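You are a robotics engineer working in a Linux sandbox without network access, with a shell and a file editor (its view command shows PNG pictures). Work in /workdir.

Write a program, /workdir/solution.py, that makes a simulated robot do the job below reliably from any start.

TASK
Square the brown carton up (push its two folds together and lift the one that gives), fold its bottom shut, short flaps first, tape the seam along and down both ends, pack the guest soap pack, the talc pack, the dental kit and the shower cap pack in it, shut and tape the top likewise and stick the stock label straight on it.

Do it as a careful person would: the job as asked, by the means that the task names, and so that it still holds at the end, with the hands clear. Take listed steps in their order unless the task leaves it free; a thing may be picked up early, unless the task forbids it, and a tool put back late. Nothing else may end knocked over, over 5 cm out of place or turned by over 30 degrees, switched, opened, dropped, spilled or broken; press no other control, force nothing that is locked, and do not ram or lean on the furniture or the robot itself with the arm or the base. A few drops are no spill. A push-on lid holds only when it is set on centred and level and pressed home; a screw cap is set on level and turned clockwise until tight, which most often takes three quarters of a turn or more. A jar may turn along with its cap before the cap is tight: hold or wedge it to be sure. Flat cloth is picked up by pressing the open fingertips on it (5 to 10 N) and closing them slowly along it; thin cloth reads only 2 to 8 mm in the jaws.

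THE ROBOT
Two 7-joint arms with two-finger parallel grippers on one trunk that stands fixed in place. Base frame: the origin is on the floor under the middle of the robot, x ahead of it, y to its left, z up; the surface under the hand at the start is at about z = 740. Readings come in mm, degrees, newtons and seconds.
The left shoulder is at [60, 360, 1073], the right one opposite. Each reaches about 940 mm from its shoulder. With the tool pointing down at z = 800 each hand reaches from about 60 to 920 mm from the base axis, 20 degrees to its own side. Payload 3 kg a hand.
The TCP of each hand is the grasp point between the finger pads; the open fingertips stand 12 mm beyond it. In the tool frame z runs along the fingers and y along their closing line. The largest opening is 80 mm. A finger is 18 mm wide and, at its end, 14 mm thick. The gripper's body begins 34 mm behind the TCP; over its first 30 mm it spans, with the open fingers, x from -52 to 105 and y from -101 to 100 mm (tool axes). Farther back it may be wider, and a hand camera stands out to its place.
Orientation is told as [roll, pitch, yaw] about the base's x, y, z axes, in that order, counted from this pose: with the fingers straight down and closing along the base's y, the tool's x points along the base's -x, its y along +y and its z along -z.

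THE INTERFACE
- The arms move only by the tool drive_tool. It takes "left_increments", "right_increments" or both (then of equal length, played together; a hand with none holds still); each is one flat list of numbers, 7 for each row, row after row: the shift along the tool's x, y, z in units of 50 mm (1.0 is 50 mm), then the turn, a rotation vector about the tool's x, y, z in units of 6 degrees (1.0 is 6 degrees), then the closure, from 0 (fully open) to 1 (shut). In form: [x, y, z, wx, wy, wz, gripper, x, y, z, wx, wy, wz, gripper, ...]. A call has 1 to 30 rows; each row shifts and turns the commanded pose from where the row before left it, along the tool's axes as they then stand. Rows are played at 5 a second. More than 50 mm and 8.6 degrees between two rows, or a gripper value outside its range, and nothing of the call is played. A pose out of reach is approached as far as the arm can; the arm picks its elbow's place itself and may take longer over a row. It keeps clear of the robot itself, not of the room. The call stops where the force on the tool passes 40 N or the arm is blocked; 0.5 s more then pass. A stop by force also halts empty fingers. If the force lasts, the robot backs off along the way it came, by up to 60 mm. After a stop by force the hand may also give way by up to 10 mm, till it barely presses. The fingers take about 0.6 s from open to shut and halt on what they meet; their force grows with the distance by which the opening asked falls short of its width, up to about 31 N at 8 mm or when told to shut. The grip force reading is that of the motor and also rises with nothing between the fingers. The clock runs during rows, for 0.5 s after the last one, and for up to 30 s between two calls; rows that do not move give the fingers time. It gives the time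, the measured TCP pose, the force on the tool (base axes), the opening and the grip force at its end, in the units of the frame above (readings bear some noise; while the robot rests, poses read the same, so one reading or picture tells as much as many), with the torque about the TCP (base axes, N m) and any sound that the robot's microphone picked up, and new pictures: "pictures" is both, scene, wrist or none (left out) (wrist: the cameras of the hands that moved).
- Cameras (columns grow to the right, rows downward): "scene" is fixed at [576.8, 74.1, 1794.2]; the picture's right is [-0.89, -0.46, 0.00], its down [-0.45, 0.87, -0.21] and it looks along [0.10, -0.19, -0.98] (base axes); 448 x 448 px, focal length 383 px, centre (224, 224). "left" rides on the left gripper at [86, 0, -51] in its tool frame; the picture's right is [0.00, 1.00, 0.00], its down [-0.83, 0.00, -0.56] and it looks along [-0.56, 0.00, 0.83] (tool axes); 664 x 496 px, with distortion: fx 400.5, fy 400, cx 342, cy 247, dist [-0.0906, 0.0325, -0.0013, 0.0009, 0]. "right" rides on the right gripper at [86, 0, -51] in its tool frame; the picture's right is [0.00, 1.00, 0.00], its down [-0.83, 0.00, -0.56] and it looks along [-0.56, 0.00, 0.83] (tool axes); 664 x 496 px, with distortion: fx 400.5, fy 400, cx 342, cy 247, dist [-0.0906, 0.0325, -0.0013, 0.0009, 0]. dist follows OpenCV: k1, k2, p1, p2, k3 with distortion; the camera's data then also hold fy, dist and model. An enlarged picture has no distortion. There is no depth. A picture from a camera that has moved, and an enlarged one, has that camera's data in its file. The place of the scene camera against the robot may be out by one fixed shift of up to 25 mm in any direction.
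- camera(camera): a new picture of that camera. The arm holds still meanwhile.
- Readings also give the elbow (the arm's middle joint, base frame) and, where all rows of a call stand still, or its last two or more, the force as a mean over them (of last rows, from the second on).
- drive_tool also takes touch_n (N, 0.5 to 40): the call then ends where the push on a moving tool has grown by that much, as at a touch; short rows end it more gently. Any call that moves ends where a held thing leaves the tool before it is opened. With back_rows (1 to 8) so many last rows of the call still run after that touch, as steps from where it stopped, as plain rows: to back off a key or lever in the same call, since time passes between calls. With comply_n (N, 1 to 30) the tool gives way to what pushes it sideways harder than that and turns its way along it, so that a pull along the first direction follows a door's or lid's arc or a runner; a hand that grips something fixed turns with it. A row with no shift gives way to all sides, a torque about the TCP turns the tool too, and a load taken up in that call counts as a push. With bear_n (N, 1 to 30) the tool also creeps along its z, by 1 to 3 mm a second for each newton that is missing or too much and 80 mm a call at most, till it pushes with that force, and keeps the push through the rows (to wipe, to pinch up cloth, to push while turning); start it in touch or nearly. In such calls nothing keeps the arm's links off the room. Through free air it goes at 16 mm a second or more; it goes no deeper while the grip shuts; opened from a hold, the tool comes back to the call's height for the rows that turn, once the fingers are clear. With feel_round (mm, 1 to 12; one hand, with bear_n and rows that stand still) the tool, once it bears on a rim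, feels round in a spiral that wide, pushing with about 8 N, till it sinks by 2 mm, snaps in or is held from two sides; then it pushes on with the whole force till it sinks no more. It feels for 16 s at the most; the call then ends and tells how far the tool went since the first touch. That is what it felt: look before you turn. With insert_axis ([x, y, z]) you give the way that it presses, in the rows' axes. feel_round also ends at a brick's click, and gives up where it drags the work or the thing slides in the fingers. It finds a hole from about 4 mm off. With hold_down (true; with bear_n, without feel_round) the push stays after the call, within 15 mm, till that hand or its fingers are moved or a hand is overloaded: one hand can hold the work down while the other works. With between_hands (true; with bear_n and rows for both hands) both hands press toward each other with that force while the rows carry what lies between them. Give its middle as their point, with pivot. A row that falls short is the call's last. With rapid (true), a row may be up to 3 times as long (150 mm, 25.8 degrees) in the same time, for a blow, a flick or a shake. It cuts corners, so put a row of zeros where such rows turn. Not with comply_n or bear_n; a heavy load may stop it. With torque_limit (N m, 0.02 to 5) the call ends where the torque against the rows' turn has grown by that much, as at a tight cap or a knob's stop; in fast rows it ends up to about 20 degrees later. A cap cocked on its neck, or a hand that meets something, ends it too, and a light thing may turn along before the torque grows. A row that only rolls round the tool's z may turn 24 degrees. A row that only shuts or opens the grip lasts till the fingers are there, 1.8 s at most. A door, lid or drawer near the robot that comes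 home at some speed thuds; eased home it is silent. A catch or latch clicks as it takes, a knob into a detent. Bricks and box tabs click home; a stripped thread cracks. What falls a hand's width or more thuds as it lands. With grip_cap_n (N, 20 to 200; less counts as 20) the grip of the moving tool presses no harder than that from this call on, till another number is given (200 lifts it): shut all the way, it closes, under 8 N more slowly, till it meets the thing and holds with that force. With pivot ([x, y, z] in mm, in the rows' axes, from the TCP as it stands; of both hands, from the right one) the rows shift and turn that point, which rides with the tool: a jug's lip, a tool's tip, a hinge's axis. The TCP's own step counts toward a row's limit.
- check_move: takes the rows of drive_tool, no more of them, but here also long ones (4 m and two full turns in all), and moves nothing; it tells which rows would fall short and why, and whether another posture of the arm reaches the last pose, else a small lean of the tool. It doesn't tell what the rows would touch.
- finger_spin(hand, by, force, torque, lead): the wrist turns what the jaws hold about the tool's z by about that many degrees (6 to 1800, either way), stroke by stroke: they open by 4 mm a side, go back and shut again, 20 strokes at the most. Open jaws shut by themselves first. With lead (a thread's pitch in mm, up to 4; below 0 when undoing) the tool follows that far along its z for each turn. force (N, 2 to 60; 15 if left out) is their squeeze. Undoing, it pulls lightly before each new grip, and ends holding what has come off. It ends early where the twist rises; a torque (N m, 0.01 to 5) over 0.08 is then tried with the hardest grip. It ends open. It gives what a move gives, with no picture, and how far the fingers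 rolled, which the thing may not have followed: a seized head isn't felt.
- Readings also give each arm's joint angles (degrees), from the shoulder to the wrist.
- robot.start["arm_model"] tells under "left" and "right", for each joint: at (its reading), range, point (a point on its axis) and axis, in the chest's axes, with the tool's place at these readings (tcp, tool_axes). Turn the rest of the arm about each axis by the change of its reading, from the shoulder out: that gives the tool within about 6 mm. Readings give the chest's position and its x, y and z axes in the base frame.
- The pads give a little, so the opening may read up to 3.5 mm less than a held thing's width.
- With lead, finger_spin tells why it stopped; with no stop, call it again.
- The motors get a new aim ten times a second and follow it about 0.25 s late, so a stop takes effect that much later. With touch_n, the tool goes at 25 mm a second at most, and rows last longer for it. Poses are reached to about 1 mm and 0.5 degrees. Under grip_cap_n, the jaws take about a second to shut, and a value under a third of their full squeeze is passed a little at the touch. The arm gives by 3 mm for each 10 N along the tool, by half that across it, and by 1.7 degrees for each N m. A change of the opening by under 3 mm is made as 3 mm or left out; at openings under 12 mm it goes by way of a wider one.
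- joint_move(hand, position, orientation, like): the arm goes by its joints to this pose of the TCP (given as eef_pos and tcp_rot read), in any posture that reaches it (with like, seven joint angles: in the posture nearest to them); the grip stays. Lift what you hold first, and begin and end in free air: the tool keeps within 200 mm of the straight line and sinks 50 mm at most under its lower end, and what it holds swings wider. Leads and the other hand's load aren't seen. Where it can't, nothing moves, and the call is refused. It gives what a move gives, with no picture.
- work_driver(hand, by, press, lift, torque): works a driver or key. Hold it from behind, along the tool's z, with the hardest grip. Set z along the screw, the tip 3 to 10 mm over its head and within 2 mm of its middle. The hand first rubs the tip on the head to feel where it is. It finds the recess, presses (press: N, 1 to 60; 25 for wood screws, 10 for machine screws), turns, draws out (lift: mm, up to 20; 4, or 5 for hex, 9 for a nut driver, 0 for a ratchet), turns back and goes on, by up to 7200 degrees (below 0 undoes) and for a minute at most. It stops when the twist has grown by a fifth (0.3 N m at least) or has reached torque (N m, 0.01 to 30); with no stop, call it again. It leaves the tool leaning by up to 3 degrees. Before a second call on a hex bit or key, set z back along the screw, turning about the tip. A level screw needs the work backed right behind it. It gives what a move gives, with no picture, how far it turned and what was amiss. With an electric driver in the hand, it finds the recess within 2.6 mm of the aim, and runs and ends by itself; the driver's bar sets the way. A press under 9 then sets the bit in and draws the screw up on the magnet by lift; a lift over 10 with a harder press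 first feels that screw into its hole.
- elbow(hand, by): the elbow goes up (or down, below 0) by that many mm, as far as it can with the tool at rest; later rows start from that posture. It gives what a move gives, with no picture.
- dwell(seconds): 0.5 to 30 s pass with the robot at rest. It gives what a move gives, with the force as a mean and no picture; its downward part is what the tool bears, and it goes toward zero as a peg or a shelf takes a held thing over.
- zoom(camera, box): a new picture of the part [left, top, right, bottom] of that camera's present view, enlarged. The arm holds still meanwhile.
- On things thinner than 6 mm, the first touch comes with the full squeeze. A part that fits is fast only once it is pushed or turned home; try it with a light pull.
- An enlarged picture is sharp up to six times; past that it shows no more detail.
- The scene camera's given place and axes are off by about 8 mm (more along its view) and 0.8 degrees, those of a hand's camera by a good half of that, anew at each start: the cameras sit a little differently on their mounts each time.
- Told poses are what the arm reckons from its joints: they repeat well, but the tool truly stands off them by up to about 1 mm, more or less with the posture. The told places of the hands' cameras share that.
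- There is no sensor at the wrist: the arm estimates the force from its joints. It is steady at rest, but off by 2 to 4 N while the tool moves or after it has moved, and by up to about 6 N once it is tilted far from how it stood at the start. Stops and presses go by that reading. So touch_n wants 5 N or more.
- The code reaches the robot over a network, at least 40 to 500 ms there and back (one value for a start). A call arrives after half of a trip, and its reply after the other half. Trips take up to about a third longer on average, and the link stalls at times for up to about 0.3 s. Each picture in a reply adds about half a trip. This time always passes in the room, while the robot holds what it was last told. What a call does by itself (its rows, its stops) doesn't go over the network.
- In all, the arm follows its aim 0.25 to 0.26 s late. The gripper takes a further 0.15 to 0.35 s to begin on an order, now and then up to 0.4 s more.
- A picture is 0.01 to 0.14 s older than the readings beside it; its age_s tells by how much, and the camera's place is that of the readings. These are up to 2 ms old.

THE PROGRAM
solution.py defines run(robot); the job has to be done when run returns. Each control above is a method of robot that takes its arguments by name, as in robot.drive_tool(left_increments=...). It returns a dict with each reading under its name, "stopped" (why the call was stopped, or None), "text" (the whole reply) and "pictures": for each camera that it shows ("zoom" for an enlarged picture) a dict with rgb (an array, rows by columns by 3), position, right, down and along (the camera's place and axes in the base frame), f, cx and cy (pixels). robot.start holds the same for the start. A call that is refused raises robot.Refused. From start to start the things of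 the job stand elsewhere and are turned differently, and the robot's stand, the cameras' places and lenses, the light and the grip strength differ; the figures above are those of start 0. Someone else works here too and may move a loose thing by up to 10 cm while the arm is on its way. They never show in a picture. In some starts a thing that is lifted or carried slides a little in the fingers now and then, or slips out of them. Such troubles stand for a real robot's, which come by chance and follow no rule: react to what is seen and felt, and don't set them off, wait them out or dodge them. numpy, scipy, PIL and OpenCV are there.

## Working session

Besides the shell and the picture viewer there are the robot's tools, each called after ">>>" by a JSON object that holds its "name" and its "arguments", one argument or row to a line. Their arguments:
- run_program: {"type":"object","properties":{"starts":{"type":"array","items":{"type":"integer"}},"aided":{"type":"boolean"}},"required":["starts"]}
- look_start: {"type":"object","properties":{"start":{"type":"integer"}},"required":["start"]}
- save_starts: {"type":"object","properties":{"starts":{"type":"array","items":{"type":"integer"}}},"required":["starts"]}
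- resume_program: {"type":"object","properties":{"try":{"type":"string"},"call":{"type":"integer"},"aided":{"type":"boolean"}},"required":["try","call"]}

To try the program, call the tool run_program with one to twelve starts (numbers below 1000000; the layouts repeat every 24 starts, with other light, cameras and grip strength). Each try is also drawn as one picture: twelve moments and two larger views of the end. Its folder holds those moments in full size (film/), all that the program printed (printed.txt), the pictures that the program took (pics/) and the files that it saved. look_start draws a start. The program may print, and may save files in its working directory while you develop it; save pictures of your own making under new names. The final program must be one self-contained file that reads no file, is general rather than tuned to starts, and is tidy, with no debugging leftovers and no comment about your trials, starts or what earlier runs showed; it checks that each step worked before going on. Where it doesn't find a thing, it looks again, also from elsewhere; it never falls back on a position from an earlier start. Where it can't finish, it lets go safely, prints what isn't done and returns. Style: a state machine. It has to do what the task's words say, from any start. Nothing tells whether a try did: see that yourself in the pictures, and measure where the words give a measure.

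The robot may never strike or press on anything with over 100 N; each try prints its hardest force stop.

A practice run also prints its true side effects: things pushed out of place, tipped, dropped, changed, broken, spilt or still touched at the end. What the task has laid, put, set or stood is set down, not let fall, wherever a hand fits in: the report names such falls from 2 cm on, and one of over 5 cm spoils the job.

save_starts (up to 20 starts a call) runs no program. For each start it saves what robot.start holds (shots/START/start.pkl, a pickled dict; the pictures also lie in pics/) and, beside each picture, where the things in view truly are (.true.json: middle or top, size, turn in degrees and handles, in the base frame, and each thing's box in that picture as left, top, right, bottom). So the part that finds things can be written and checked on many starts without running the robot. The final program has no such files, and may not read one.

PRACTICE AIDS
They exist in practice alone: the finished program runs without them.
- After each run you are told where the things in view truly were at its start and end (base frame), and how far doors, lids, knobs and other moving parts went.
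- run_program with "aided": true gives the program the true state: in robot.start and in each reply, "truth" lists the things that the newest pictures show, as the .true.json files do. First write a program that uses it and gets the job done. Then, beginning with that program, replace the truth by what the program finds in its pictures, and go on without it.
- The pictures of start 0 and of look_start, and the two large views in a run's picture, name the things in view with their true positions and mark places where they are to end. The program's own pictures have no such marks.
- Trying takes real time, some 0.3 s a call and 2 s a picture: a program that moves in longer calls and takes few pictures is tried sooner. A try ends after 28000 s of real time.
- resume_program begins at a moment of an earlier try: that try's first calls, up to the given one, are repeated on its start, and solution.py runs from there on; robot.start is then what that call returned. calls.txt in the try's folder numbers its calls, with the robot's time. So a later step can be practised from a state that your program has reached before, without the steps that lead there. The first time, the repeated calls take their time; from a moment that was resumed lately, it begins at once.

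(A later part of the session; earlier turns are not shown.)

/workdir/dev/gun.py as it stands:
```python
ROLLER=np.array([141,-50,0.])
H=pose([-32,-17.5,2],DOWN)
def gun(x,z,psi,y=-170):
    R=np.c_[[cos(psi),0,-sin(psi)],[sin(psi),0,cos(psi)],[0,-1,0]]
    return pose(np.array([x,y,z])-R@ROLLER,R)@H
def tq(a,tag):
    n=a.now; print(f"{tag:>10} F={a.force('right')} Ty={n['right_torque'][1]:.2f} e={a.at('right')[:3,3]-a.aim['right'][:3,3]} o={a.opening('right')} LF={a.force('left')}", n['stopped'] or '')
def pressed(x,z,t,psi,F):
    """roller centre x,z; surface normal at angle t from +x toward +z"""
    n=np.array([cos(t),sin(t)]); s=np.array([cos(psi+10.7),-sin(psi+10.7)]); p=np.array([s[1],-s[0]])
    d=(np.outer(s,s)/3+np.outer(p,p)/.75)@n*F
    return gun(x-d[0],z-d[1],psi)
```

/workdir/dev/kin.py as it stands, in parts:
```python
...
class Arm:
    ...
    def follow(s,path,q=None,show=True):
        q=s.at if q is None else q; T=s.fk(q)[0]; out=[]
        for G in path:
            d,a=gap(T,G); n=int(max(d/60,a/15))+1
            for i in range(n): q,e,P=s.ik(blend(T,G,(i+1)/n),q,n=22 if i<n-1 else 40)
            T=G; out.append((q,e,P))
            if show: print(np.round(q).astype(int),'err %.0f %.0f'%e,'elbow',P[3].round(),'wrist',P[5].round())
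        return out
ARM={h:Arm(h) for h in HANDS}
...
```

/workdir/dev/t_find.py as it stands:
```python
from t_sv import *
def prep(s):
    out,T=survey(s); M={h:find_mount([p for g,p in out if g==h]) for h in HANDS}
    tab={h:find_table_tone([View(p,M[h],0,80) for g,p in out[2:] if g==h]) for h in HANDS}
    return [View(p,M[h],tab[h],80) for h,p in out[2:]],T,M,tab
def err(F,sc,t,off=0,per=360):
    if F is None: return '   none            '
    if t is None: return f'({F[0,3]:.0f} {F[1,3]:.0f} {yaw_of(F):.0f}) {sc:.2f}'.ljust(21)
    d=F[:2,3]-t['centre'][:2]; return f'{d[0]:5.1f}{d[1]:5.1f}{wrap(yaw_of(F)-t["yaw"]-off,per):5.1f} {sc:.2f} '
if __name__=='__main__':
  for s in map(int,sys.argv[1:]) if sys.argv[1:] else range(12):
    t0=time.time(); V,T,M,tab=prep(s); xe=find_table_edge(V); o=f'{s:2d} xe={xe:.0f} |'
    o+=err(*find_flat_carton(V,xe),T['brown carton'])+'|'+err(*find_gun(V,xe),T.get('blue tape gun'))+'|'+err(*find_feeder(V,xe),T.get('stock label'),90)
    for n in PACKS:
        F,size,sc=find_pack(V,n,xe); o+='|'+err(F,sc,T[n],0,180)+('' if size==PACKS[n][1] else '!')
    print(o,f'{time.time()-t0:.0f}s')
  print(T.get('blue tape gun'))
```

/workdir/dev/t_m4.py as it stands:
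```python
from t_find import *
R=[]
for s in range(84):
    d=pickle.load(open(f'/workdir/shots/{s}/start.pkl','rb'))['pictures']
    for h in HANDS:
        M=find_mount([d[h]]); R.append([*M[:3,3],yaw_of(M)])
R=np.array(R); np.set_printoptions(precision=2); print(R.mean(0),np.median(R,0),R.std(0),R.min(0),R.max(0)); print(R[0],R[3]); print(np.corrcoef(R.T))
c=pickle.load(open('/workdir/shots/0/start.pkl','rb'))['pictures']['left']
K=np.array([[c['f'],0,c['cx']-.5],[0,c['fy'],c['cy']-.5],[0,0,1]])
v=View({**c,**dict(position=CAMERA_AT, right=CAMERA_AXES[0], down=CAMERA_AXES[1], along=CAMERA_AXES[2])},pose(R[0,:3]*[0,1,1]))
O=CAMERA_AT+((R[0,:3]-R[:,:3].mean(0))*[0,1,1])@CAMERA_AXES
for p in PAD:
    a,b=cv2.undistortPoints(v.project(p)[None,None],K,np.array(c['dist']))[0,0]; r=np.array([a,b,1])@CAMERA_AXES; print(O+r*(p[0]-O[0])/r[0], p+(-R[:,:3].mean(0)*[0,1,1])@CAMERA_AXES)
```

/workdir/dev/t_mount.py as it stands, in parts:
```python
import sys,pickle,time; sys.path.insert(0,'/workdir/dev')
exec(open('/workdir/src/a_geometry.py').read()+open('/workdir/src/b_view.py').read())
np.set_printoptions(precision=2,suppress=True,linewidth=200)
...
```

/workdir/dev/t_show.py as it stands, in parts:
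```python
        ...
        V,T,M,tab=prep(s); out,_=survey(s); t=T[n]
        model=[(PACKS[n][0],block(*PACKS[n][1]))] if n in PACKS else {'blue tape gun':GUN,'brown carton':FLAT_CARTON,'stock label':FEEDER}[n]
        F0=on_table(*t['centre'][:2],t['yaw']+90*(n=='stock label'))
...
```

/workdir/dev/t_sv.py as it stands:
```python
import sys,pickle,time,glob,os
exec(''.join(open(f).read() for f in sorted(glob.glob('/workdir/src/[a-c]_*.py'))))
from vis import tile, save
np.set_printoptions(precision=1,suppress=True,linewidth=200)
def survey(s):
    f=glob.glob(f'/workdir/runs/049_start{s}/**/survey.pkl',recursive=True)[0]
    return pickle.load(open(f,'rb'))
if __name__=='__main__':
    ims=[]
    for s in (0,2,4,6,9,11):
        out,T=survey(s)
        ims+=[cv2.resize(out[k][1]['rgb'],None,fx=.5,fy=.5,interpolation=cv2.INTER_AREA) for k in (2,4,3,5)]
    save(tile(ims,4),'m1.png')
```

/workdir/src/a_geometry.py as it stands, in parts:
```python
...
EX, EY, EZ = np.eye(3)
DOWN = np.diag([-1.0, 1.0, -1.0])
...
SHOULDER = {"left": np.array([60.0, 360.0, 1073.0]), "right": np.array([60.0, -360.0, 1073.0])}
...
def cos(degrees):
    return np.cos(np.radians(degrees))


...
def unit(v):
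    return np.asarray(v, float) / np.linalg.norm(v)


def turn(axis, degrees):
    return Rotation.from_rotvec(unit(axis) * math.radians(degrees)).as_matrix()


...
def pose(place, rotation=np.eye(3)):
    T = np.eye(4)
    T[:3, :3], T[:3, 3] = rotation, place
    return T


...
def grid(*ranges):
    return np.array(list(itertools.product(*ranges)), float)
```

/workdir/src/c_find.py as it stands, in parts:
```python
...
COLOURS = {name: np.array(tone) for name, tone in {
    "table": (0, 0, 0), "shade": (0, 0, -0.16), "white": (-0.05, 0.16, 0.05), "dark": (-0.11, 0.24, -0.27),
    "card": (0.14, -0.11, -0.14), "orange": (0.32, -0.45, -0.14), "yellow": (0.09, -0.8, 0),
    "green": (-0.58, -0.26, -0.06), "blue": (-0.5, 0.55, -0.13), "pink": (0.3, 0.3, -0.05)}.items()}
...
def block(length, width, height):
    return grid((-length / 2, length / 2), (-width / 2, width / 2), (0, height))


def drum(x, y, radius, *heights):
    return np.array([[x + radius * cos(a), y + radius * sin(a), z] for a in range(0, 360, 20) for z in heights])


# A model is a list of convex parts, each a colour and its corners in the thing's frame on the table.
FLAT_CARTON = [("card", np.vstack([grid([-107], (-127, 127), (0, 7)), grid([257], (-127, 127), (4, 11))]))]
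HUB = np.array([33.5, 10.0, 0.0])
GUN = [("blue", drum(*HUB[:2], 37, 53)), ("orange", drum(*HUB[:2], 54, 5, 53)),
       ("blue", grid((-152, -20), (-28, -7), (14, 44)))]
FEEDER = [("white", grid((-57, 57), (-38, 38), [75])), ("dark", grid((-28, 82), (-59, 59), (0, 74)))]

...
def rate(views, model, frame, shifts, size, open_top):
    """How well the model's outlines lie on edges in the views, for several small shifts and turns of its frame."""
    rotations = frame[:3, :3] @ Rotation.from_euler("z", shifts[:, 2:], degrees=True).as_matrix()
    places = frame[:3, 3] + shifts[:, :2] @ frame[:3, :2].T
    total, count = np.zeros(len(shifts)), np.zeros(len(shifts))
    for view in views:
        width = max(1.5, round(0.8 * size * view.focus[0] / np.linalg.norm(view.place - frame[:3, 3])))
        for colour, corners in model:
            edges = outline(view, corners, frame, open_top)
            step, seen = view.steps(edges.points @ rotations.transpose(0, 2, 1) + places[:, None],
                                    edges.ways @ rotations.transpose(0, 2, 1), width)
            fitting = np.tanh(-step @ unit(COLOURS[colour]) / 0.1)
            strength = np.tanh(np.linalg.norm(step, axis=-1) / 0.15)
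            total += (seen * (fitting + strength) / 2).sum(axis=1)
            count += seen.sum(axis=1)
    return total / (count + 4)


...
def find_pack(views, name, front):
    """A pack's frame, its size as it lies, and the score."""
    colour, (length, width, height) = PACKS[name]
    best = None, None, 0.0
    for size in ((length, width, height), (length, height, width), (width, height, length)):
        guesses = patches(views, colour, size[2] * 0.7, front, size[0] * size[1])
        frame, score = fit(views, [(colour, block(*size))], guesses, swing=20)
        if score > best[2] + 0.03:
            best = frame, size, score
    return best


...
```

```bash
cd /workdir; python3 - <<'E'
s=open('src/b_view.py').read()
import re
s=re.sub(r"PAD = np.array.*","PAD = np.array([[9, 39.6, 10.1], [9, 49.0, 10.0], [9, 48.9, -5.3], [-9, 48.9, -5.0], [-9, 40.8, -4.8]])",s)
open('src/b_view.py','w').write(s)
s=open('src/c_find.py').read()
s=s.replace('''# A model is a list of convex parts, each a colour and its corners in the thing's frame on the table.
FLAT_CARTON = [("card", ''','''# A model is a list of convex parts: the colours along a part's outline, and its corners in the thing's frame.
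FLAT_CARTON = [(["card"], ''')
s=s.replace('''[("blue", drum(*HUB[:2], 37, 53)), ("orange", drum(*HUB[:2], 54, 5, 53)),
       ("blue", grid((-152, -20), (-28, -7), (14, 44)))]''','''[(["blue"], drum(*HUB[:2], 37, 53)), (["orange"], drum(*HUB[:2], 54, 5, 53)),
       (["blue"], grid((-152, -20), (-28, -7), (14, 44)))]''')
s=s.replace('''[("white", grid((-57, 57), (-38, 38), [75])), ("dark", grid''','''[(["light"], grid((-57, 57), (-38, 38), [75])), (["dark"], grid''')
s=s.replace('''"table": (0, 0, 0), "shade": (0, 0, -0.16), "white"''','''"light": (0, 0, 0.02), "shade": (0, 0, -0.16), "white"''')
s=s.replace("for colour, corners in model:","for colours, corners in model:")
s=s.replace('''            fitting = np.tanh(-step @ unit(COLOURS[colour]) / 0.1)
''','''            fitting = np.tanh(np.max([-step @ unit(COLOURS[colour]) for colour in colours], axis=0) / 0.1)
''')
s=s.replace("[(colour, block(*size))]",'[([colour, "white"], block(*size))]')
open('src/c_find.py','w').write(s)
E
cd dev; sed -i 's/\[(PACKS\[n\]\[0\],block/[([PACKS[n][0],"white"],block/' t_show.py; python3 t_m4.py | head -1; python3 t_find.py
```

```text
[-0.1   0.1   0.16  0.02] [-0.18  0.02  0.    0.  ] [2.64 2.74 6.11 0.31] [ -7.    -7.6  -11.6   -0.75] [ 6.55  5.8  21.5   0.75]
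 0 xe=517 | -0.8  0.2  1.0 0.53 |(741 -596 -2) 0.90   |  0.0 -3.7 -0.2 0.80 |  0.4 -4.8 -1.6 0.73 |  0.5 -1.8 -3.0 0.81 | -0.0 -2.7  0.1 0.70 | -1.1 -1.3 -0.7 0.87  5s
 1 xe=424 |  6.2  6.4  0.6 0.46 |  8.4  3.0 -0.3 0.90 |  4.5  5.5  0.0 0.77 |  1.3  6.6  1.8 0.79 |  1.8  6.2  0.4 0.78 | -0.0  6.0  0.5 0.74 |  3.9  4.6  0.1 0.83  5s
 2 xe=418 |  1.0  0.1  0.4 0.53 |(662 -717 29) 0.88   |  1.5 -0.3  0.0 0.82 |  0.6 -0.5  0.0 0.80 | -0.2  0.5  1.0 0.84 |  0.8 -0.4  0.5 0.80 | -0.1 -0.2 -0.3 0.87  6s
 3 xe=514 | -5.5  0.5  0.2 0.46 |(772 -629 24) 0.90   | -6.7  3.3  0.2 0.78 | -6.3  2.1  1.0 0.78 | -6.5  2.2  0.2 0.75 | -4.9  1.6  4.1 0.67 | -3.0 -0.1 -0.3 0.82  5s
 4 xe=367 | -0.5  0.1  0.1 0.52 |  0.6 -1.9 -0.1 0.90 |  1.4 -2.0  0.4 0.78 |  0.4 -0.9 -0.2 0.82 |  0.4 -0.5  0.3 0.87 |  1.5  0.9 -0.4 0.79 |  1.7 -0.5 -0.1 0.78  6s
 5 xe=469 |  1.7  2.3 -0.1 0.61 |  3.5  0.3 -0.3 0.90 |  4.1  3.1  0.4 0.86 |  2.1  3.1  0.4 0.82 |  2.4  1.6 -0.3 0.88 |  2.2  2.6  0.0 0.79 |  2.8  1.8 -0.4 0.87  5s
 6 xe=466 | -3.0  0.8  0.4 0.58 | -0.7  1.2  0.1 0.89 |   none            | -1.4  0.3  0.0 0.80 | -2.3  0.7  2.0 0.88 | -1.2 -0.2  0.2 0.82 |  0.2 -0.1  0.4 0.86  6s
 7 xe=520 |  4.0  0.0  0.6 0.51 |(744 -641 9) 0.90    |  5.6 -0.1  0.2 0.78 |  2.4 -0.2  0.0 0.80 |  3.1 -1.2  0.3 0.76 |  1.1  0.1  0.2 0.81 |  3.9 -0.0  0.8 0.83  5s
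 8 xe=517 |  1.0 -0.0  0.3 0.61 |(736 -637 10) 0.91   |  4.2  0.7 -0.4 0.83 |  3.1  0.6 -0.7 0.85 |  1.2  0.1  0.6 0.86 |  2.1  0.1 -0.7 0.81 |  2.0  0.1 -0.3 0.91  5s
 9 xe=517 | -1.4  3.5  0.1 0.48 |(733 -623 10) 0.91   |  5.5  5.1 -0.9 0.77 |  2.4  3.6  1.6 0.74 |  2.8  3.0 -0.7 0.79 |  2.9  4.7  2.9 0.75 |  2.8  3.4  1.0 0.71  5s
10 xe=514 | -4.8  1.9  0.2 0.57 |(811 -558 35) 0.91   | -5.0  2.0  0.3 0.84 | -5.4  1.0  0.2 0.86 | -3.6  0.4  2.4 0.87 | -5.3  0.6  0.3 0.82 | -4.2  1.9  0.2 0.87  6s
11 xe=469 |  3.0  2.3  0.3 0.50 |  5.9 -1.0 -0.7 0.91 |  2.5  1.5  0.0 0.77 |  1.4  2.9 -0.2 0.85 |  1.5  1.3  0.2 0.82 |  0.4  1.9  0.6 0.72 | -1.3  3.3  0.5 0.77  5s
{'name': 'blue tape gun', 'centre': [684.0, -636.0, 769.0], 'size': [307.0, 125.0, 58.0], 'yaw': 10.0, 'tilt': 0, 'foot_top_z': [740.0, 798.0], 'handles': [[595.0, -669.0, 769.0]]}
```

```bash
cd /workdir/runs; for d in 0*_start6; do f=$d/printed.txt; echo "$d $(grep -c . $f) $(grep -o '^\[[a-z0-9 ]*\]' $f | head -5 | tr -d '\n')"; done | sed -n 6,14p; cat 013_start6/printed.txt | cut -c1-230 | head -24; echo; cat 015_start6/printed.txt | cut -c1-230| head -36
```

```text
018_start6 30 [above][beside][0][lifted][turned]
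019_start6 22 [ready][0][20][45][70]
020_start6 11 [155][162][170][178][back]
021_start6 19 [pinched][turned][above][in][back]
022_start6 24 [in][20][60][88][back]
023_start6 20 [in][45][88][back][back]
024_start6 23 [grasp]
025_start6 36 [grasp]
026_start6 4 
[grasp] t=9.0 L: p=[601.1 -29.5 763.8] e=[1.1 0.5 6.8] F=[-1.8 -2.  13.3] o=80.0 R: p=[ 669.7 -511.9  771.8] e=[-0.2 -0.2  0.8] F=[-0.7 -0.2  2.4] o=22.0
[lift] t=12.1 L: p=[601.  -29.5 763.8] e=[1.  0.5 6.8] F=[-1.6 -1.9 13.4] o=80.0 R: p=[ 668.9 -511.8  971.3] e=[-1.  -0.1  0.3] F=[-1.1  0.3 -4.1] o=22.0
{'name': 'blue tape gun', 'centre': [701.0, -492.0, 968.0], 'size': [307.0, 125.0, 58.0], 'yaw': 4.0, 'tilt': 0, 'foot_top_z': [938.0, 998.0], 'handles': [[609.0, -516.0, 969.0]]} [-0.08, 0.02, 0.03]
[up] t=16.2 R: p=[ 631.5 -262.7 1013.7] e=[ 0.  -0.7  0.5] F=[-2.6 -0.8 -5.3] o=22.0
        tq [0.44, 0.21, -0.07] [90.4 55.   0.1]
[near] t=17.7 R: p=[ 630.6 -261.9  938.9] e=[-0.9  0.1  0.7] F=[-2.  -0.1 -5.8] o=22.0
        tq [0.44, 0.33, -0.2] [90.3 55.   0.1]
[768] t=19.3 R: p=[ 631.6 -261.9  931.4] e=[0.1 0.1 0.2] F=[-2.4 -0.2 -4.4] o=22.0
        tq [0.17, 0.26, -0.14] [90.3 55.   0.1]
[765] t=20.6 R: p=[ 631.4 -261.9  928.7] e=[-0.1  0.1  0.5] F=[-1.7 -0.3 -4. ] o=22.0
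        tq [0.12, 0.25, -0.04] [90.3 55.   0.1]
[762] t=21.9 R: p=[ 631.2 -262.   926.3] e=[-0.3  0.   1.1] F=[-1.9  0.3 -1.1] o=22.0
        tq [0.23, 0.1, 0.07] [90.3 54.7  0. ]
[759] t=23.2 R: p=[ 632.  -261.9  925. ] e=[0.5 0.1 2.8] F=[-2.8 -0.3  3.6] o=22.0
        tq [0.3, -0.25, 0.01] [90.3 54.   0.1]
[756] t=24.5 R: p=[ 632.4 -261.4  923.5] e=[0.9 0.6 4.3] F=[-3.4 -0.3  8. ] o=22.0
        tq [0.29, -0.6, -0.02] [90.4 53.4  0.2]
[680] t=26.2 R: p=[ 612.5 -261.7  923.2] e=[1.  0.3 4. ] F=[-0.3 -0.7  4. ] o=22.0
        tq [0.67, -0.66, 0.05] [90.5 53.1  0.2]
[650] t=28.1 R: p=[ 582.4 -261.5  922.7] e=[0.9 0.5 3.5] F=[ 0.3 -0.   5.8] o=22.0
        tq [0.47, -0.72, 0.08] [90.5 53.1  0.1]
[620] t=29.9 R: p=[ 552.7 -261.5  922.5] e=[1.2 0.5 3.3] F=[-0.2  0.5  4.5] o=22.2
        tq [0.77, -0.58, 0.09] [90.4 53.3  0.1]
[590] t=31.8 R: p=[ 522.1 -261.9  922.8] e=[0.6 0.1 3.6] F=[-0.6  0.2  3.2] o=22.2

[start] t=30.4 L: p=[566.4 -23.1 755.1] e=[0. 0. 0.] F=[-0.4  4.2 -1.1] o=44.0 R: p=[ 575.9 -298.5  885.7] e=[0. 0. 0.] F=[-0.2 -5.3  2.7] o=44.0
[-14] t=32.2 L: p=[566.1 -22.4 755.3] e=[-0.3  0.7  0.2] F=[-0.7  6.  -1.4] o=44.0 R: p=[ 576.4 -295.9  885.3] e=[ 1.2 -0.9 11.6] F=[ -6.  -10.7  26.2] o=44.0
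[-10] t=33.5 L: p=[566.1 -22.2 755.8] e=[-0.3  0.9  0.7] F=[-0.6  5.2 -1.4] o=44.0 R: p=[ 576.7 -296.1  885.2] e=[ 1.5 -1.1 15.5] F=[ -9.4 -11.9  34.8] o=44.0
[-6] t=34.5 L: p=[566.9 -22.1 755.1] e=[0.5 1.  0. ] F=[ 0.5  2.3 -1.3] o=44.0 R: p=[ 578.1 -296.6  885.2] e=[0. 0. 0.] F=[-1.8 -2.3  4. ] o=44.0 STOP stopped in row 2 (right hand): the force on the tool passed its limit at 46 N (
[-3] t=36.6 L: p=[567.2 -21.8 755.7] e=[0.8 1.3 0.6] F=[-0.1  2.2 -0.7] o=44.0 R: p=[ 575.4 -295.4  861.5] e=[ 0.2 -0.4 -1.2] F=[-1.7 -3.3  3.5] o=44.0
[0] t=37.9 L: p=[567.1 -21.9 755.7] e=[0.7 1.2 0.6] F=[ 0.2  1.8 -0.7] o=44.0 R: p=[ 575.5 -295.6  861.3] e=[ 0.3 -0.6  1.6] F=[-3.3 -3.6  9. ] o=44.0
[3] t=39.2 L: p=[566.9 -21.9 755.8] e=[0.5 1.2 0.7] F=[ 0.2  1.8 -0.8] o=44.0 R: p=[ 575.7 -295.8  861.1] e=[ 0.5 -0.8  4.4] F=[-5.5 -4.2 15.7] o=44.0
[6] t=40.5 L: p=[566.8 -21.9 755.9] e=[0.4 1.2 0.8] F=[ 0.2  1.9 -0.9] o=44.0 R: p=[ 575.8 -295.5  861. ] e=[ 0.6 -0.5  7.3] F=[-5.2 -5.6 22.3] o=44.0
      wall 81.1 back 98.9 [571.0, -149.0, 742.0] -88.0 0
[90] t=42.9 L: p=[565.8  -8.2 755. ] e=[-0.1  1.9 -0.1] F=[-0.7  0.3 -0.9] o=44.0 R: p=[ 575.2 -268.8  862.4] e=[0.9 0.1 6.4] F=[-4.4 -3.5 21.5] o=44.0
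      wall 91.4 back 88.6 [572.0, -148.0, 742.0] -88.0 0
[100] t=45.1 L: p=[566.9   8.4 755.1] e=[1.4 5.3 0. ] F=[-1.9  8.7 -1.1] o=44.0 R: p=[ 573.7 -246.2  853.3] e=[ 0.3 -3.3 -0.4] F=[ -0.4 -10.9   6.9] o=44.0
      wall 102.2 back 77.9 [572.0, -144.0, 742.0] -88.0 0
[110] t=47.3 L: p=[566.6  23.3 755.6] e=[1.6 6.1 0.5] F=[-1.6 12.2 -1.6] o=44.0 R: p=[ 572.7 -222.7  845. ] e=[ 0.2 -5.  -2. ] F=[  0.8 -14.1   2.6] o=44.0
      wall 121.3 back 58.7 [572.0, -149.0, 747.0] -88.0 3
[120] t=49.7 L: p=[566.7  39.5 775.4] e=[2.3 6.3 0.3] F=[ 0.2 11.2 -2.2] o=44.0 R: p=[ 573.5 -200.7  840. ] e=[ 1.8 -6.7  4.1] F=[ -1.9 -18.4  15.7] o=44.0
      wall 135.0 back 45.0 [573.0, -138.0, 761.0] -88.0 10
[135] t=52.0 L: p=[564.6  71.  802.8] e=[0. 0. 0.] F=[ 0.3  0.8 -0.8] o=44.0 R: p=[ 575.9 -175.5  833.5] e=[0. 0. 0.] F=[-1.  -1.4  6.3] o=44.0 STOP stopped in row 8 (right hand): the force on the tool passed its limit at 48 N (th
      wall 134.9 back 45.1 [573.0, -100.0, 770.0] -88.0 15
[150] t=53.6 L: p=[563.3  94.5 815.5] e=[0. 0. 0.] F=[ 0.1  1.  -1.2] o=44.0 R: p=[ 577.4 -166.4  831.8] e=[0. 0. 0.] F=[-0.8 -2.7  2.9] o=44.0 STOP stopped in row 5 (right hand): the force on the tool passed its limit at 43 N (th
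      wall 133.8 back 46.2 [574.0, -90.0, 767.0] -88.0 13
[135] t=55.1 L: p=[563.9  97.6 813.9] e=[ 0.6  3.1 -1.6] F=[-0.3  2.5 -1.6] o=44.0 R: p=[ 579.5 -162.9  830. ] e=[0. 0. 0.] F=[-1.5 -1.2  6. ] o=44.0 STOP stopped in row 4 (right hand): the force on the tool passed its limit at 51
      wall 135.0 back 45.0 [575.0, -88.0, 768.0] -88.0 14
[120] t=57.3 L: p=[564.4  97.1 813.6] e=[ 1.1  2.6 -1.9] F=[-0.8 -0.3 -0.9] o=44.0 R: p=[ 571.6 -194.   841.1] e=[-0.1 -0.  -0.8] F=[-1.   0.2  1.8] o=44.0
      wall 112.4 back 67.6 [568.0, -98.0, 742.0] -89.0 0
[105] t=59.3 L: p=[564.3  97.1 813.5] e=[ 1.   2.6 -2. ] F=[-0.8 -0.6 -0.6] o=44.0 R: p=[ 572.5 -230.3  856.4] e=[-0.4 -0.2 -0.5] F=[-0.6  0.6  0.1] o=44.0
      wall 90.8 back 89.2 [568.0, -98.0, 742.0] -89.0 0
[90] t=61.3 L: p=[564.4  97.1 813.5] e=[ 1.1  2.6 -2. ] F=[-0.8 -0.6 -0.7] o=44.0 R: p=[ 574.3 -268.8  862. ] e=[0.  0.1 0. ] F=[-1.6  1.4  1.1] o=44.0
      wall 90.8 back 89.2 [568.0, -98.0, 742.0] -89.0 0
      wall 90.8 back 89.2 [568.0, -98.0, 742.0] -89.0 0
      wall 90.8 back 89.2 [568.0, -98.0, 742.0] -89.0 0
```

```bash
cd /workdir/runs; cut -c1-170 045_start6/printed.txt | head -40
```

```text
      free F=[-1.1  0.6 -4.9] Ty=0.13 e=[0.4 0.5 0. ] o=22.0 LF=[-0.3 -0.3  9.6] 
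     TEXT heard: rip
        on F=[ 4.8  0.3 -4. ] Ty=-0.69 e=[2.  0.2 1.1] o=22.2 LF=[-1.3  0.   9.9] 
     TEXT heard: rip
      wall F=[ 3.2 -0.7 -6.1] Ty=-0.59 e=[ 1.9 -0.4  0.2] o=22.5 LF=[-1.6  0.1  9.8] 
      over F=[-0.9 -0.8 -4.2] Ty=0.29 e=[ 0.6 -0.1 -0. ] o=22.0 LF=[-1.3 -0.   9.6] 
     TEXT heard: rip
      z 12 F=[-1.1 -0.3  1.2] Ty=0.20 e=[0.4 0.4 1. ] o=22.0 LF=[-0.3 -1.6  6.8] 
       z 9 F=[-1.6 -0.1  8.1] Ty=0.22 e=[0.4 0.6 3.7] o=22.0 LF=[-0.1 -1.5  6.3] 
       z 7 F=[-1.8 -0.6 13.7] Ty=0.29 e=[0.5 0.9 5.6] o=22.0 LF=[ 0.1 -1.6  6. ] 
     TEXT heard: rip, rip
       top F=[ 0.7  1.3 12.7] Ty=-0.20 e=[1.3 0.5 5.4] o=22.0 LF=[-0.1 -1.5  6. ] 
   left on F=[ 0.3  1.  11.3] Ty=-0.11 e=[0.8 0.5 5.5] o=22.0 LF=[-4.2  1.3 21.7] 
     TEXT heard: rip
   top -19 F=[-0.1  1.  10.8] Ty=-0.35 e=[0.9 0.  5.2] o=22.0 LF=[-4.1  1.2 21.8] 
     TEXT heard: rip
   top -60 F=[1.4 1.6 7.3] Ty=-0.56 e=[ 1.4 -0.7  3.9] o=22.2 LF=[-4.2  1.2 21.9] 
     TEXT heard: rip, rip
  top -102 F=[-0.6  0.2  3.7] Ty=-0.49 e=[ 0.5 -1.2  2.8] o=22.2 LF=[-4.2  1.3 21.9] 
       rim F=[-2.   1.  -3.7] Ty=0.34 e=[ 0.1 -1.4  1. ] o=22.0 LF=[-4.6  1.4 22.5] 
    x -127 F=[-2.4 -0.7 -5.1] Ty=0.34 e=[ 0.5 -0.7  1.4] o=22.0 LF=[-4.5  1.4 22.5] 
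     TEXT heard: rip
    x -123 F=[-7.5  0.4 -4.7] Ty=0.68 e=[-1.4 -0.9  1.1] o=22.0 LF=[-4.4  1.3 22.4] 
    x -120 F=[-9.4  0.1 -3.3] Ty=0.79 e=[-2.  -0.7  1.5] o=22.0 LF=[-2.3 -0.1 21.6] 
     TEXT heard: rip, snap, rip
      down F=[-7.   1.1 -2.4] Ty=0.83 e=[-1.4 -0.8  1.8] o=22.0 LF=[-2.2 -0.1 21.6] 
    psi 40 F=[-7.2  0.8 -4. ] Ty=0.84 e=[-0.8 -0.4  1.4] o=22.0 LF=[-2.1 -0.2 21.6] 
    psi 44 F=[-6.6  1.4 -4.7] Ty=0.87 e=[-0.5 -0.6  1.3] o=22.2 LF=[-2.1 -0.2 21.7] 
     TEXT heard: snap
    psi 48 F=[-7.1 -0.6 -5.8] Ty=0.78 e=[-0.1 -0.8  1.6] o=22.2 LF=[-2.  -0.3 21.7] 
      away F=[-1.8  2.  -5.3] Ty=0.37 e=[ 0.1 -1.3  1.8] o=22.0 LF=[-2.1 -0.3 21.8] 
[-46.6, 4.2, 43.1, 163.3, 85.8, 88.1, -28.2]
[down] t=762.8 L: p=[621.   94.4 949.2] e=[-1.   0.6 -3.6] F=[-0.2 -1.5  0.3] o=79.8 R: p=[ 684.6 -523.1  772.5] e=[2.  0.1 1.5] F=[-1.   0.6 -1.3] o=22.0
      btf=90.2 bw=90.7 ftf=90.3 lbf=96.7 ltf=90 lw=89.3 rtf=90 rw=89.3  [603.0, -87.0, 792.0] -1.0 90
     things: [('blue tape gun', [716.0, -503.0, 769.0], [307.0, 125.0, 58.0])]
```

```bash
cd /workdir/runs; for f in $(grep -l "\[squeeze\]" */printed.txt | tail -2); do echo $f; cut -c1-200 $f | head -18; done; ls -d 01*; cut -c1-200 016_start6/printed.txt | sed -n 8,24p
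```

```text
011_start3/printed.txt
[down] t=7.8 L: p=[577.5 -72.2 754.8] e=[-0.2  0.4  0.8] F=[-1.3 -0.2  0.8] o=44.1 R: p=[ 804.2 -406.8  752.9] e=[-0.6 -0.  -1.1] F=[ 0.   0.7 -0.7] o=44.1
[squeeze] t=10.7 L: p=[583.2 -79.8 754.3] e=[-4.7  7.7  0.3] F=[-19.3  24.1  10.6] o=44.1 R: p=[ 797.  -402.2  757.6] e=[  5.1 -14.5   3.6] F=[ 16.4 -23.8  -0.1] o=43.8
[8] t=13.3 L: p=[583.5 -79.8 754.1] e=[-4.4  7.7  0.1] F=[-18.4  23.6  10. ] o=44.1 R: p=[ 796.2 -399.9  779.5] e=[  4.9 -13.    4.6] F=[ 14.2 -21.4   1.9] o=43.8
      wall 12.1 back 167.9 [650.0, -178.0, 742.0] -56.0 0
[25] t=16.2 L: p=[580.3 -76.9 754.1] e=[-1.5  1.6 -1.2] F=[-3.7  4.3 -1.2] o=44.1 R: p=[ 791.1 -387.5  818.3] e=[ 0.9 -2.3  0.9] F=[ 2.1 -5.5 -0.8] o=44.1
      wall 25.7 back 154.3 [649.0, -177.0, 744.0] -56.0 1
[45] t=19.3 L: p=[578.6 -74.4 756.1] e=[-1.2  1.3 -0.6] F=[-2.4  3.1 -0.9] o=44.1 R: p=[ 774.7 -363.7  855.8] e=[ 0.5 -2.   0.7] F=[ 2.5 -3.9 -0.4] o=44.1
      wall 47.4 back 132.6 [648.0, -176.0, 745.0] -56.0 2
[60] t=22.2 L: p=[578.9 -74.4 755.6] e=[-0.7  1.  -1.1] F=[-3.4  2.5 -0.8] o=44.1 R: p=[ 757.9 -338.   874.4] e=[ 0.6 -1.2  0.5] F=[ 1.8 -2.3  1.4] o=44.1
      wall 62.7 back 117.3 [649.0, -177.0, 745.0] -56.0 2
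[75] t=25.1 L: p=[579.2 -74.7 756.2] e=[-0.2  0.3 -0.5] F=[-3.8  3.1  0.3] o=44.1 R: p=[ 737.1 -307.6  883.4] e=[-0.3 -0.1 -0.5] F=[ 0.9 -2.  -0.6] o=44.1
      wall 78.7 back 101.3 [649.0, -177.0, 746.0] -56.0 2
[90] t=27.9 L: p=[578.9 -73.  755.2] e=[-0.2  1.7 -1.5] F=[-4.6  4.8 -2.3] o=44.1 R: p=[ 717.5 -277.3  884. ] e=[ 1.7 -1.5  0. ] F=[ 3.1 -5.9  0.3] o=44.1
      wall 106.0 back 74.0 [670.0, -207.0, 757.0] -56.0 3
[0] t=30.1 L: p=[578.8 -74.4 756.3] e=[-0.3  0.3 -0.4] F=[-2.5  1.7  0.5] o=44.1 R: p=[ 732.5 -301.4  882.9] e=[-0.2 -0.8 -1.1] F=[-0.5 -0.2 -1.4] o=44.1
      wall 80.5 back 99.5 [651.0, -180.0, 743.0] -56.0 0
[1] t=32.2 L: p=[578.7 -74.3 756.5] e=[-0.4  0.4 -0.2] F=[-2.4  1.6  0.9] o=44.1 R: p=[ 749.1 -325.6  883.6] e=[-0.5 -0.1 -0.4] F=[-0.4 -0.4 -0.7] o=44.1
      wall 68.1 back 111.9 [650.0, -178.0, 742.0] -56.0 0
014_start6/printed.txt
[press] t=4.4 L: p=[ 597.6  278.1 1062.8] e=[-0.4  0.1  0.2] F=[-0.2 -0.1  0.1] o=80.0 R: p=[ 607.8 -152.7  764.5] e=[ 1.3 -0.   7.5] F=[-4.1 -1.4 16.6] o=80.0
[dragged] t=6.9 L: p=[ 597.7  278.2 1062.6] e=[-0.3  0.2  0. ] F=[-0.2 -0.2 -0.2] o=80.0 R: p=[ 573.7 -207.4  764.7] e=[3.7 2.6 7.7] F=[ 2.8  3.9 14.9] o=79.2
      wall 2.0 back 178.0 [570.0, -146.0, 742.0] -88.0 0
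[down] t=15.0 L: p=[565.1 -21.3 753.8] e=[-0.5 -0.2 -0.2] F=[-0.3 -0.2  0.9] o=44.0 R: p=[ 580.5 -424.6  753.8] e=[ 0.8  0.2 -0.2] F=[-1.1 -0.   1.4] o=44.0
[squeeze] t=17.7 L: p=[568.6 -27.3 753.5] e=[ 2.3 11.8 -0.5] F=[-3.8 26.2  7.5] o=44.0 R: p=[ 580.  -414.3  755. ] e=[  1.1 -12.5   1. ] F=[ -0.6 -29.2   1.5] o=44.0
[8] t=20.2 L: p=[568.8 -27.1 753.5] e=[ 2.5 12.  -0.5] F=[-3.  26.5  7.1] o=44.0 R: p=[ 579.5 -412.4  776.7] e=[  0.6 -11.6   1.8] F=[ -0.6 -25.2   2.3] o=44.0
[25] t=22.7 L: p=[566.4 -25.8 753.5] e=[ 0.5  2.4 -1.8] F=[-0.5  3.8 -0.6] o=44.0 R: p=[ 579.7 -401.   817.3] e=[ 0.9 -2.2 -0.1] F=[-0.4 -4.9  0.5] o=44.0
[45] t=25.2 L: p=[566.3 -22.7 755.4] e=[ 0.5  2.1 -1.3] F=[-1.   3.6 -1.7] o=44.0 R: p=[ 578.8 -372.3  856.1] e=[ 1.  -1.9  1. ] F=[-0.6 -5.1  2.3] o=44.0
[60] t=27.7 L: p=[566.1 -23.6 755.1] e=[ 0.3  0.8 -1.6] F=[-0.8  3.3 -2. ] o=44.0 R: p=[ 577.3 -341.4  874.7] e=[ 0.5 -1.1  0.8] F=[-0.6 -4.1  4.1] o=44.0
[78] t=30.2 L: p=[566.3 -23.2 754.9] e=[ 0.6  0.7 -1.8] F=[-0.6  4.1 -1.3] o=44.0 R: p=[ 575.8 -298.6  885.7] e=[ 0.5 -1.2  1. ] F=[-0.2 -5.1  2.5] o=44.0
      wall 81.2 back 98.8 [571.0, -149.0, 745.0] -88.0 2
[left off] t=32.2 L: p=[565.2  -8.  756.1] e=[-0.   0.9 -0.6] F=[-0.8 -0.7  1.1] o=44.0 R: p=[ 575.5 -297.8  884.5] e=[ 0.2 -0.4 -0.2] F=[-0.8 -1.9  0.2] o=44.0
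      wall 73.2 back 106.8 [571.0, -134.0, 743.0] -88.0 1
[on top] t=37.3 L: p=[ 568.6 -107.1  901.9] e=[-0.   0.1 -1.3] F=[-0.7 -1.6  0.7] o=64.0 R: p=[ 575.5 -297.4  884.6] e=[ 0.2 -0.  -0.1] F=[-0.6  0.3  0.5] o=44.0
      wall 28.1 back 151.9 [569.0, -76.0, 742.0] -88.0 0
010_start3
011_start3
012_start4
013_start6
014_start6
015_start6
016_start6
017_start6
018_start6
019_start6
Traceback (most recent call last):
  File "solution.py", line 178, in run
    a.go(**pair(O,0,d),step=4,rest=2); st(a,d)
    ~~~~^^^^^^^^^^^^^^^^^^^^^^^^^^^^^
  File "solution.py", line 127, in go
    return self.play(paths, **options)
           ~~~~~~~~~^^^^^^^^^^^^^^^^^^
  File "solution.py", line 149, in _p
    r=_play(self,paths,pictures,**o)
  File "solution.py", line 104, in play
    self.now = self.robot.drive_tool(**call, **options)
               ~~~~~~~~~~~~~~~~~~~~~^^^^^^^^^^^^^^^^^^^
```

```bash
cd /workdir/dev; cat > k2.py <<'E'
from kin import *
np.set_printoptions(suppress=True,linewidth=200)
sin=lambda d: math.sin(math.radians(d)); cos=lambda d: math.cos(math.radians(d))
exec(open('gun.py').read())
A=ARM['right']
for W,phi in (((601,-164),0),((490,-170),25),((490,-100),10),((480,-250),30),((520,-200),20),((640,-130),0),((640,-130),-10),((640,-200),-5),((700,-100),-15),((700,-170),-15),((660,-170),-10),((660,-170),-20)):
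    F=pose([*W,0],turn(EZ,phi)); o=f'{W} {phi}'
    for Z in (845,921):
        path=[pose([650,-500,1000],DOWN),F@gun(135,Z+60,90,-150),F@gun(135,Z+10,90,0),F@gun(135,Z-47,90,0),F@gun(0,Z+10,75,0),F@gun(-124,Z+17,38,0),F@gun(-135,Z-47,33,0)]
        r=A.follow(path,show=False)
        for k in (2,3,5,6):
            G=path[k]; d=np.linalg.norm(G[:3,3]-207*G[:3,2]-SHOULDER['right']); o+=f' | {d:.0f} j4={r[k][0][3]:.0f} e{r[k][1][0]:.0f}'
    print(o)
E
python3 k2.py
```

```text
(601, -164) 0 | 710 j4=82 e0 | 716 j4=80 e0 | 311 j4=164 e0 | 318 j4=163 e0 | 709 j4=82 e0 | 709 j4=83 e0 | 301 j4=166 e0 | 289 j4=168 e0
(490, -170) 25 | 675 j4=91 e0 | 682 j4=89 e0 | 327 j4=159 e0 | 338 j4=158 e0 | 675 j4=91 e0 | 674 j4=91 e0 | 317 j4=159 e0 | 311 j4=161 e0
(490, -100) 10 | 638 j4=101 e0 | 645 j4=100 e0 | 243 j4=174 e21 | 259 j4=174 e0 | 637 j4=102 e0 | 637 j4=102 e0 | 230 j4=174 e41 | 222 j4=174 e57
(480, -250) 30 | 671 j4=90 e0 | 677 j4=89 e0 | 378 j4=147 e0 | 391 j4=147 e0 | 670 j4=91 e0 | 670 j4=91 e0 | 370 j4=146 e0 | 368 j4=149 e0
(520, -200) 20 | 691 j4=87 e0 | 697 j4=85 e0 | 337 j4=157 e0 | 347 j4=157 e0 | 690 j4=87 e0 | 690 j4=87 e0 | 328 j4=157 e0 | 321 j4=160 e0
(640, -130) 0 | 749 j4=69 e0 | 755 j4=67 e0 | 349 j4=158 e0 | 353 j4=157 e0 | 748 j4=69 e0 | 748 j4=69 e0 | 340 j4=159 e0 | 328 j4=162 e0
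(640, -130) -10 | 710 j4=82 e0 | 716 j4=80 e0 | 324 j4=162 e0 | 331 j4=160 e0 | 709 j4=82 e0 | 709 j4=82 e0 | 314 j4=163 e0 | 304 j4=165 e0
(640, -200) -5 | 733 j4=75 e0 | 738 j4=73 e0 | 333 j4=161 e0 | 338 j4=160 e0 | 732 j4=75 e0 | 732 j4=75 e0 | 324 j4=162 e0 | 311 j4=164 e0
(700, -100) -15 | 749 j4=67 e0 | 755 j4=65 e0 | 382 j4=150 e0 | 387 j4=148 e0 | 748 j4=67 e0 | 748 j4=67 e0 | 374 j4=151 e0 | 364 j4=153 e0
(700, -170) -15 | 751 j4=67 e0 | 757 j4=65 e0 | 366 j4=154 e0 | 370 j4=153 e0 | 750 j4=67 e0 | 750 j4=67 e0 | 357 j4=155 e0 | 346 j4=157 e0
(660, -170) -10 | 731 j4=75 e0 | 737 j4=73 e0 | 337 j4=160 e0 | 343 j4=158 e0 | 731 j4=75 e0 | 731 j4=75 e0 | 328 j4=161 e0 | 316 j4=163 e0
(660, -170) -20 | 690 j4=87 e0 | 696 j4=85 e0 | 322 j4=161 e0 | 332 j4=159 e0 | 690 j4=87 e0 | 689 j4=87 e0 | 312 j4=162 e0 | 304 j4=164 e0
```

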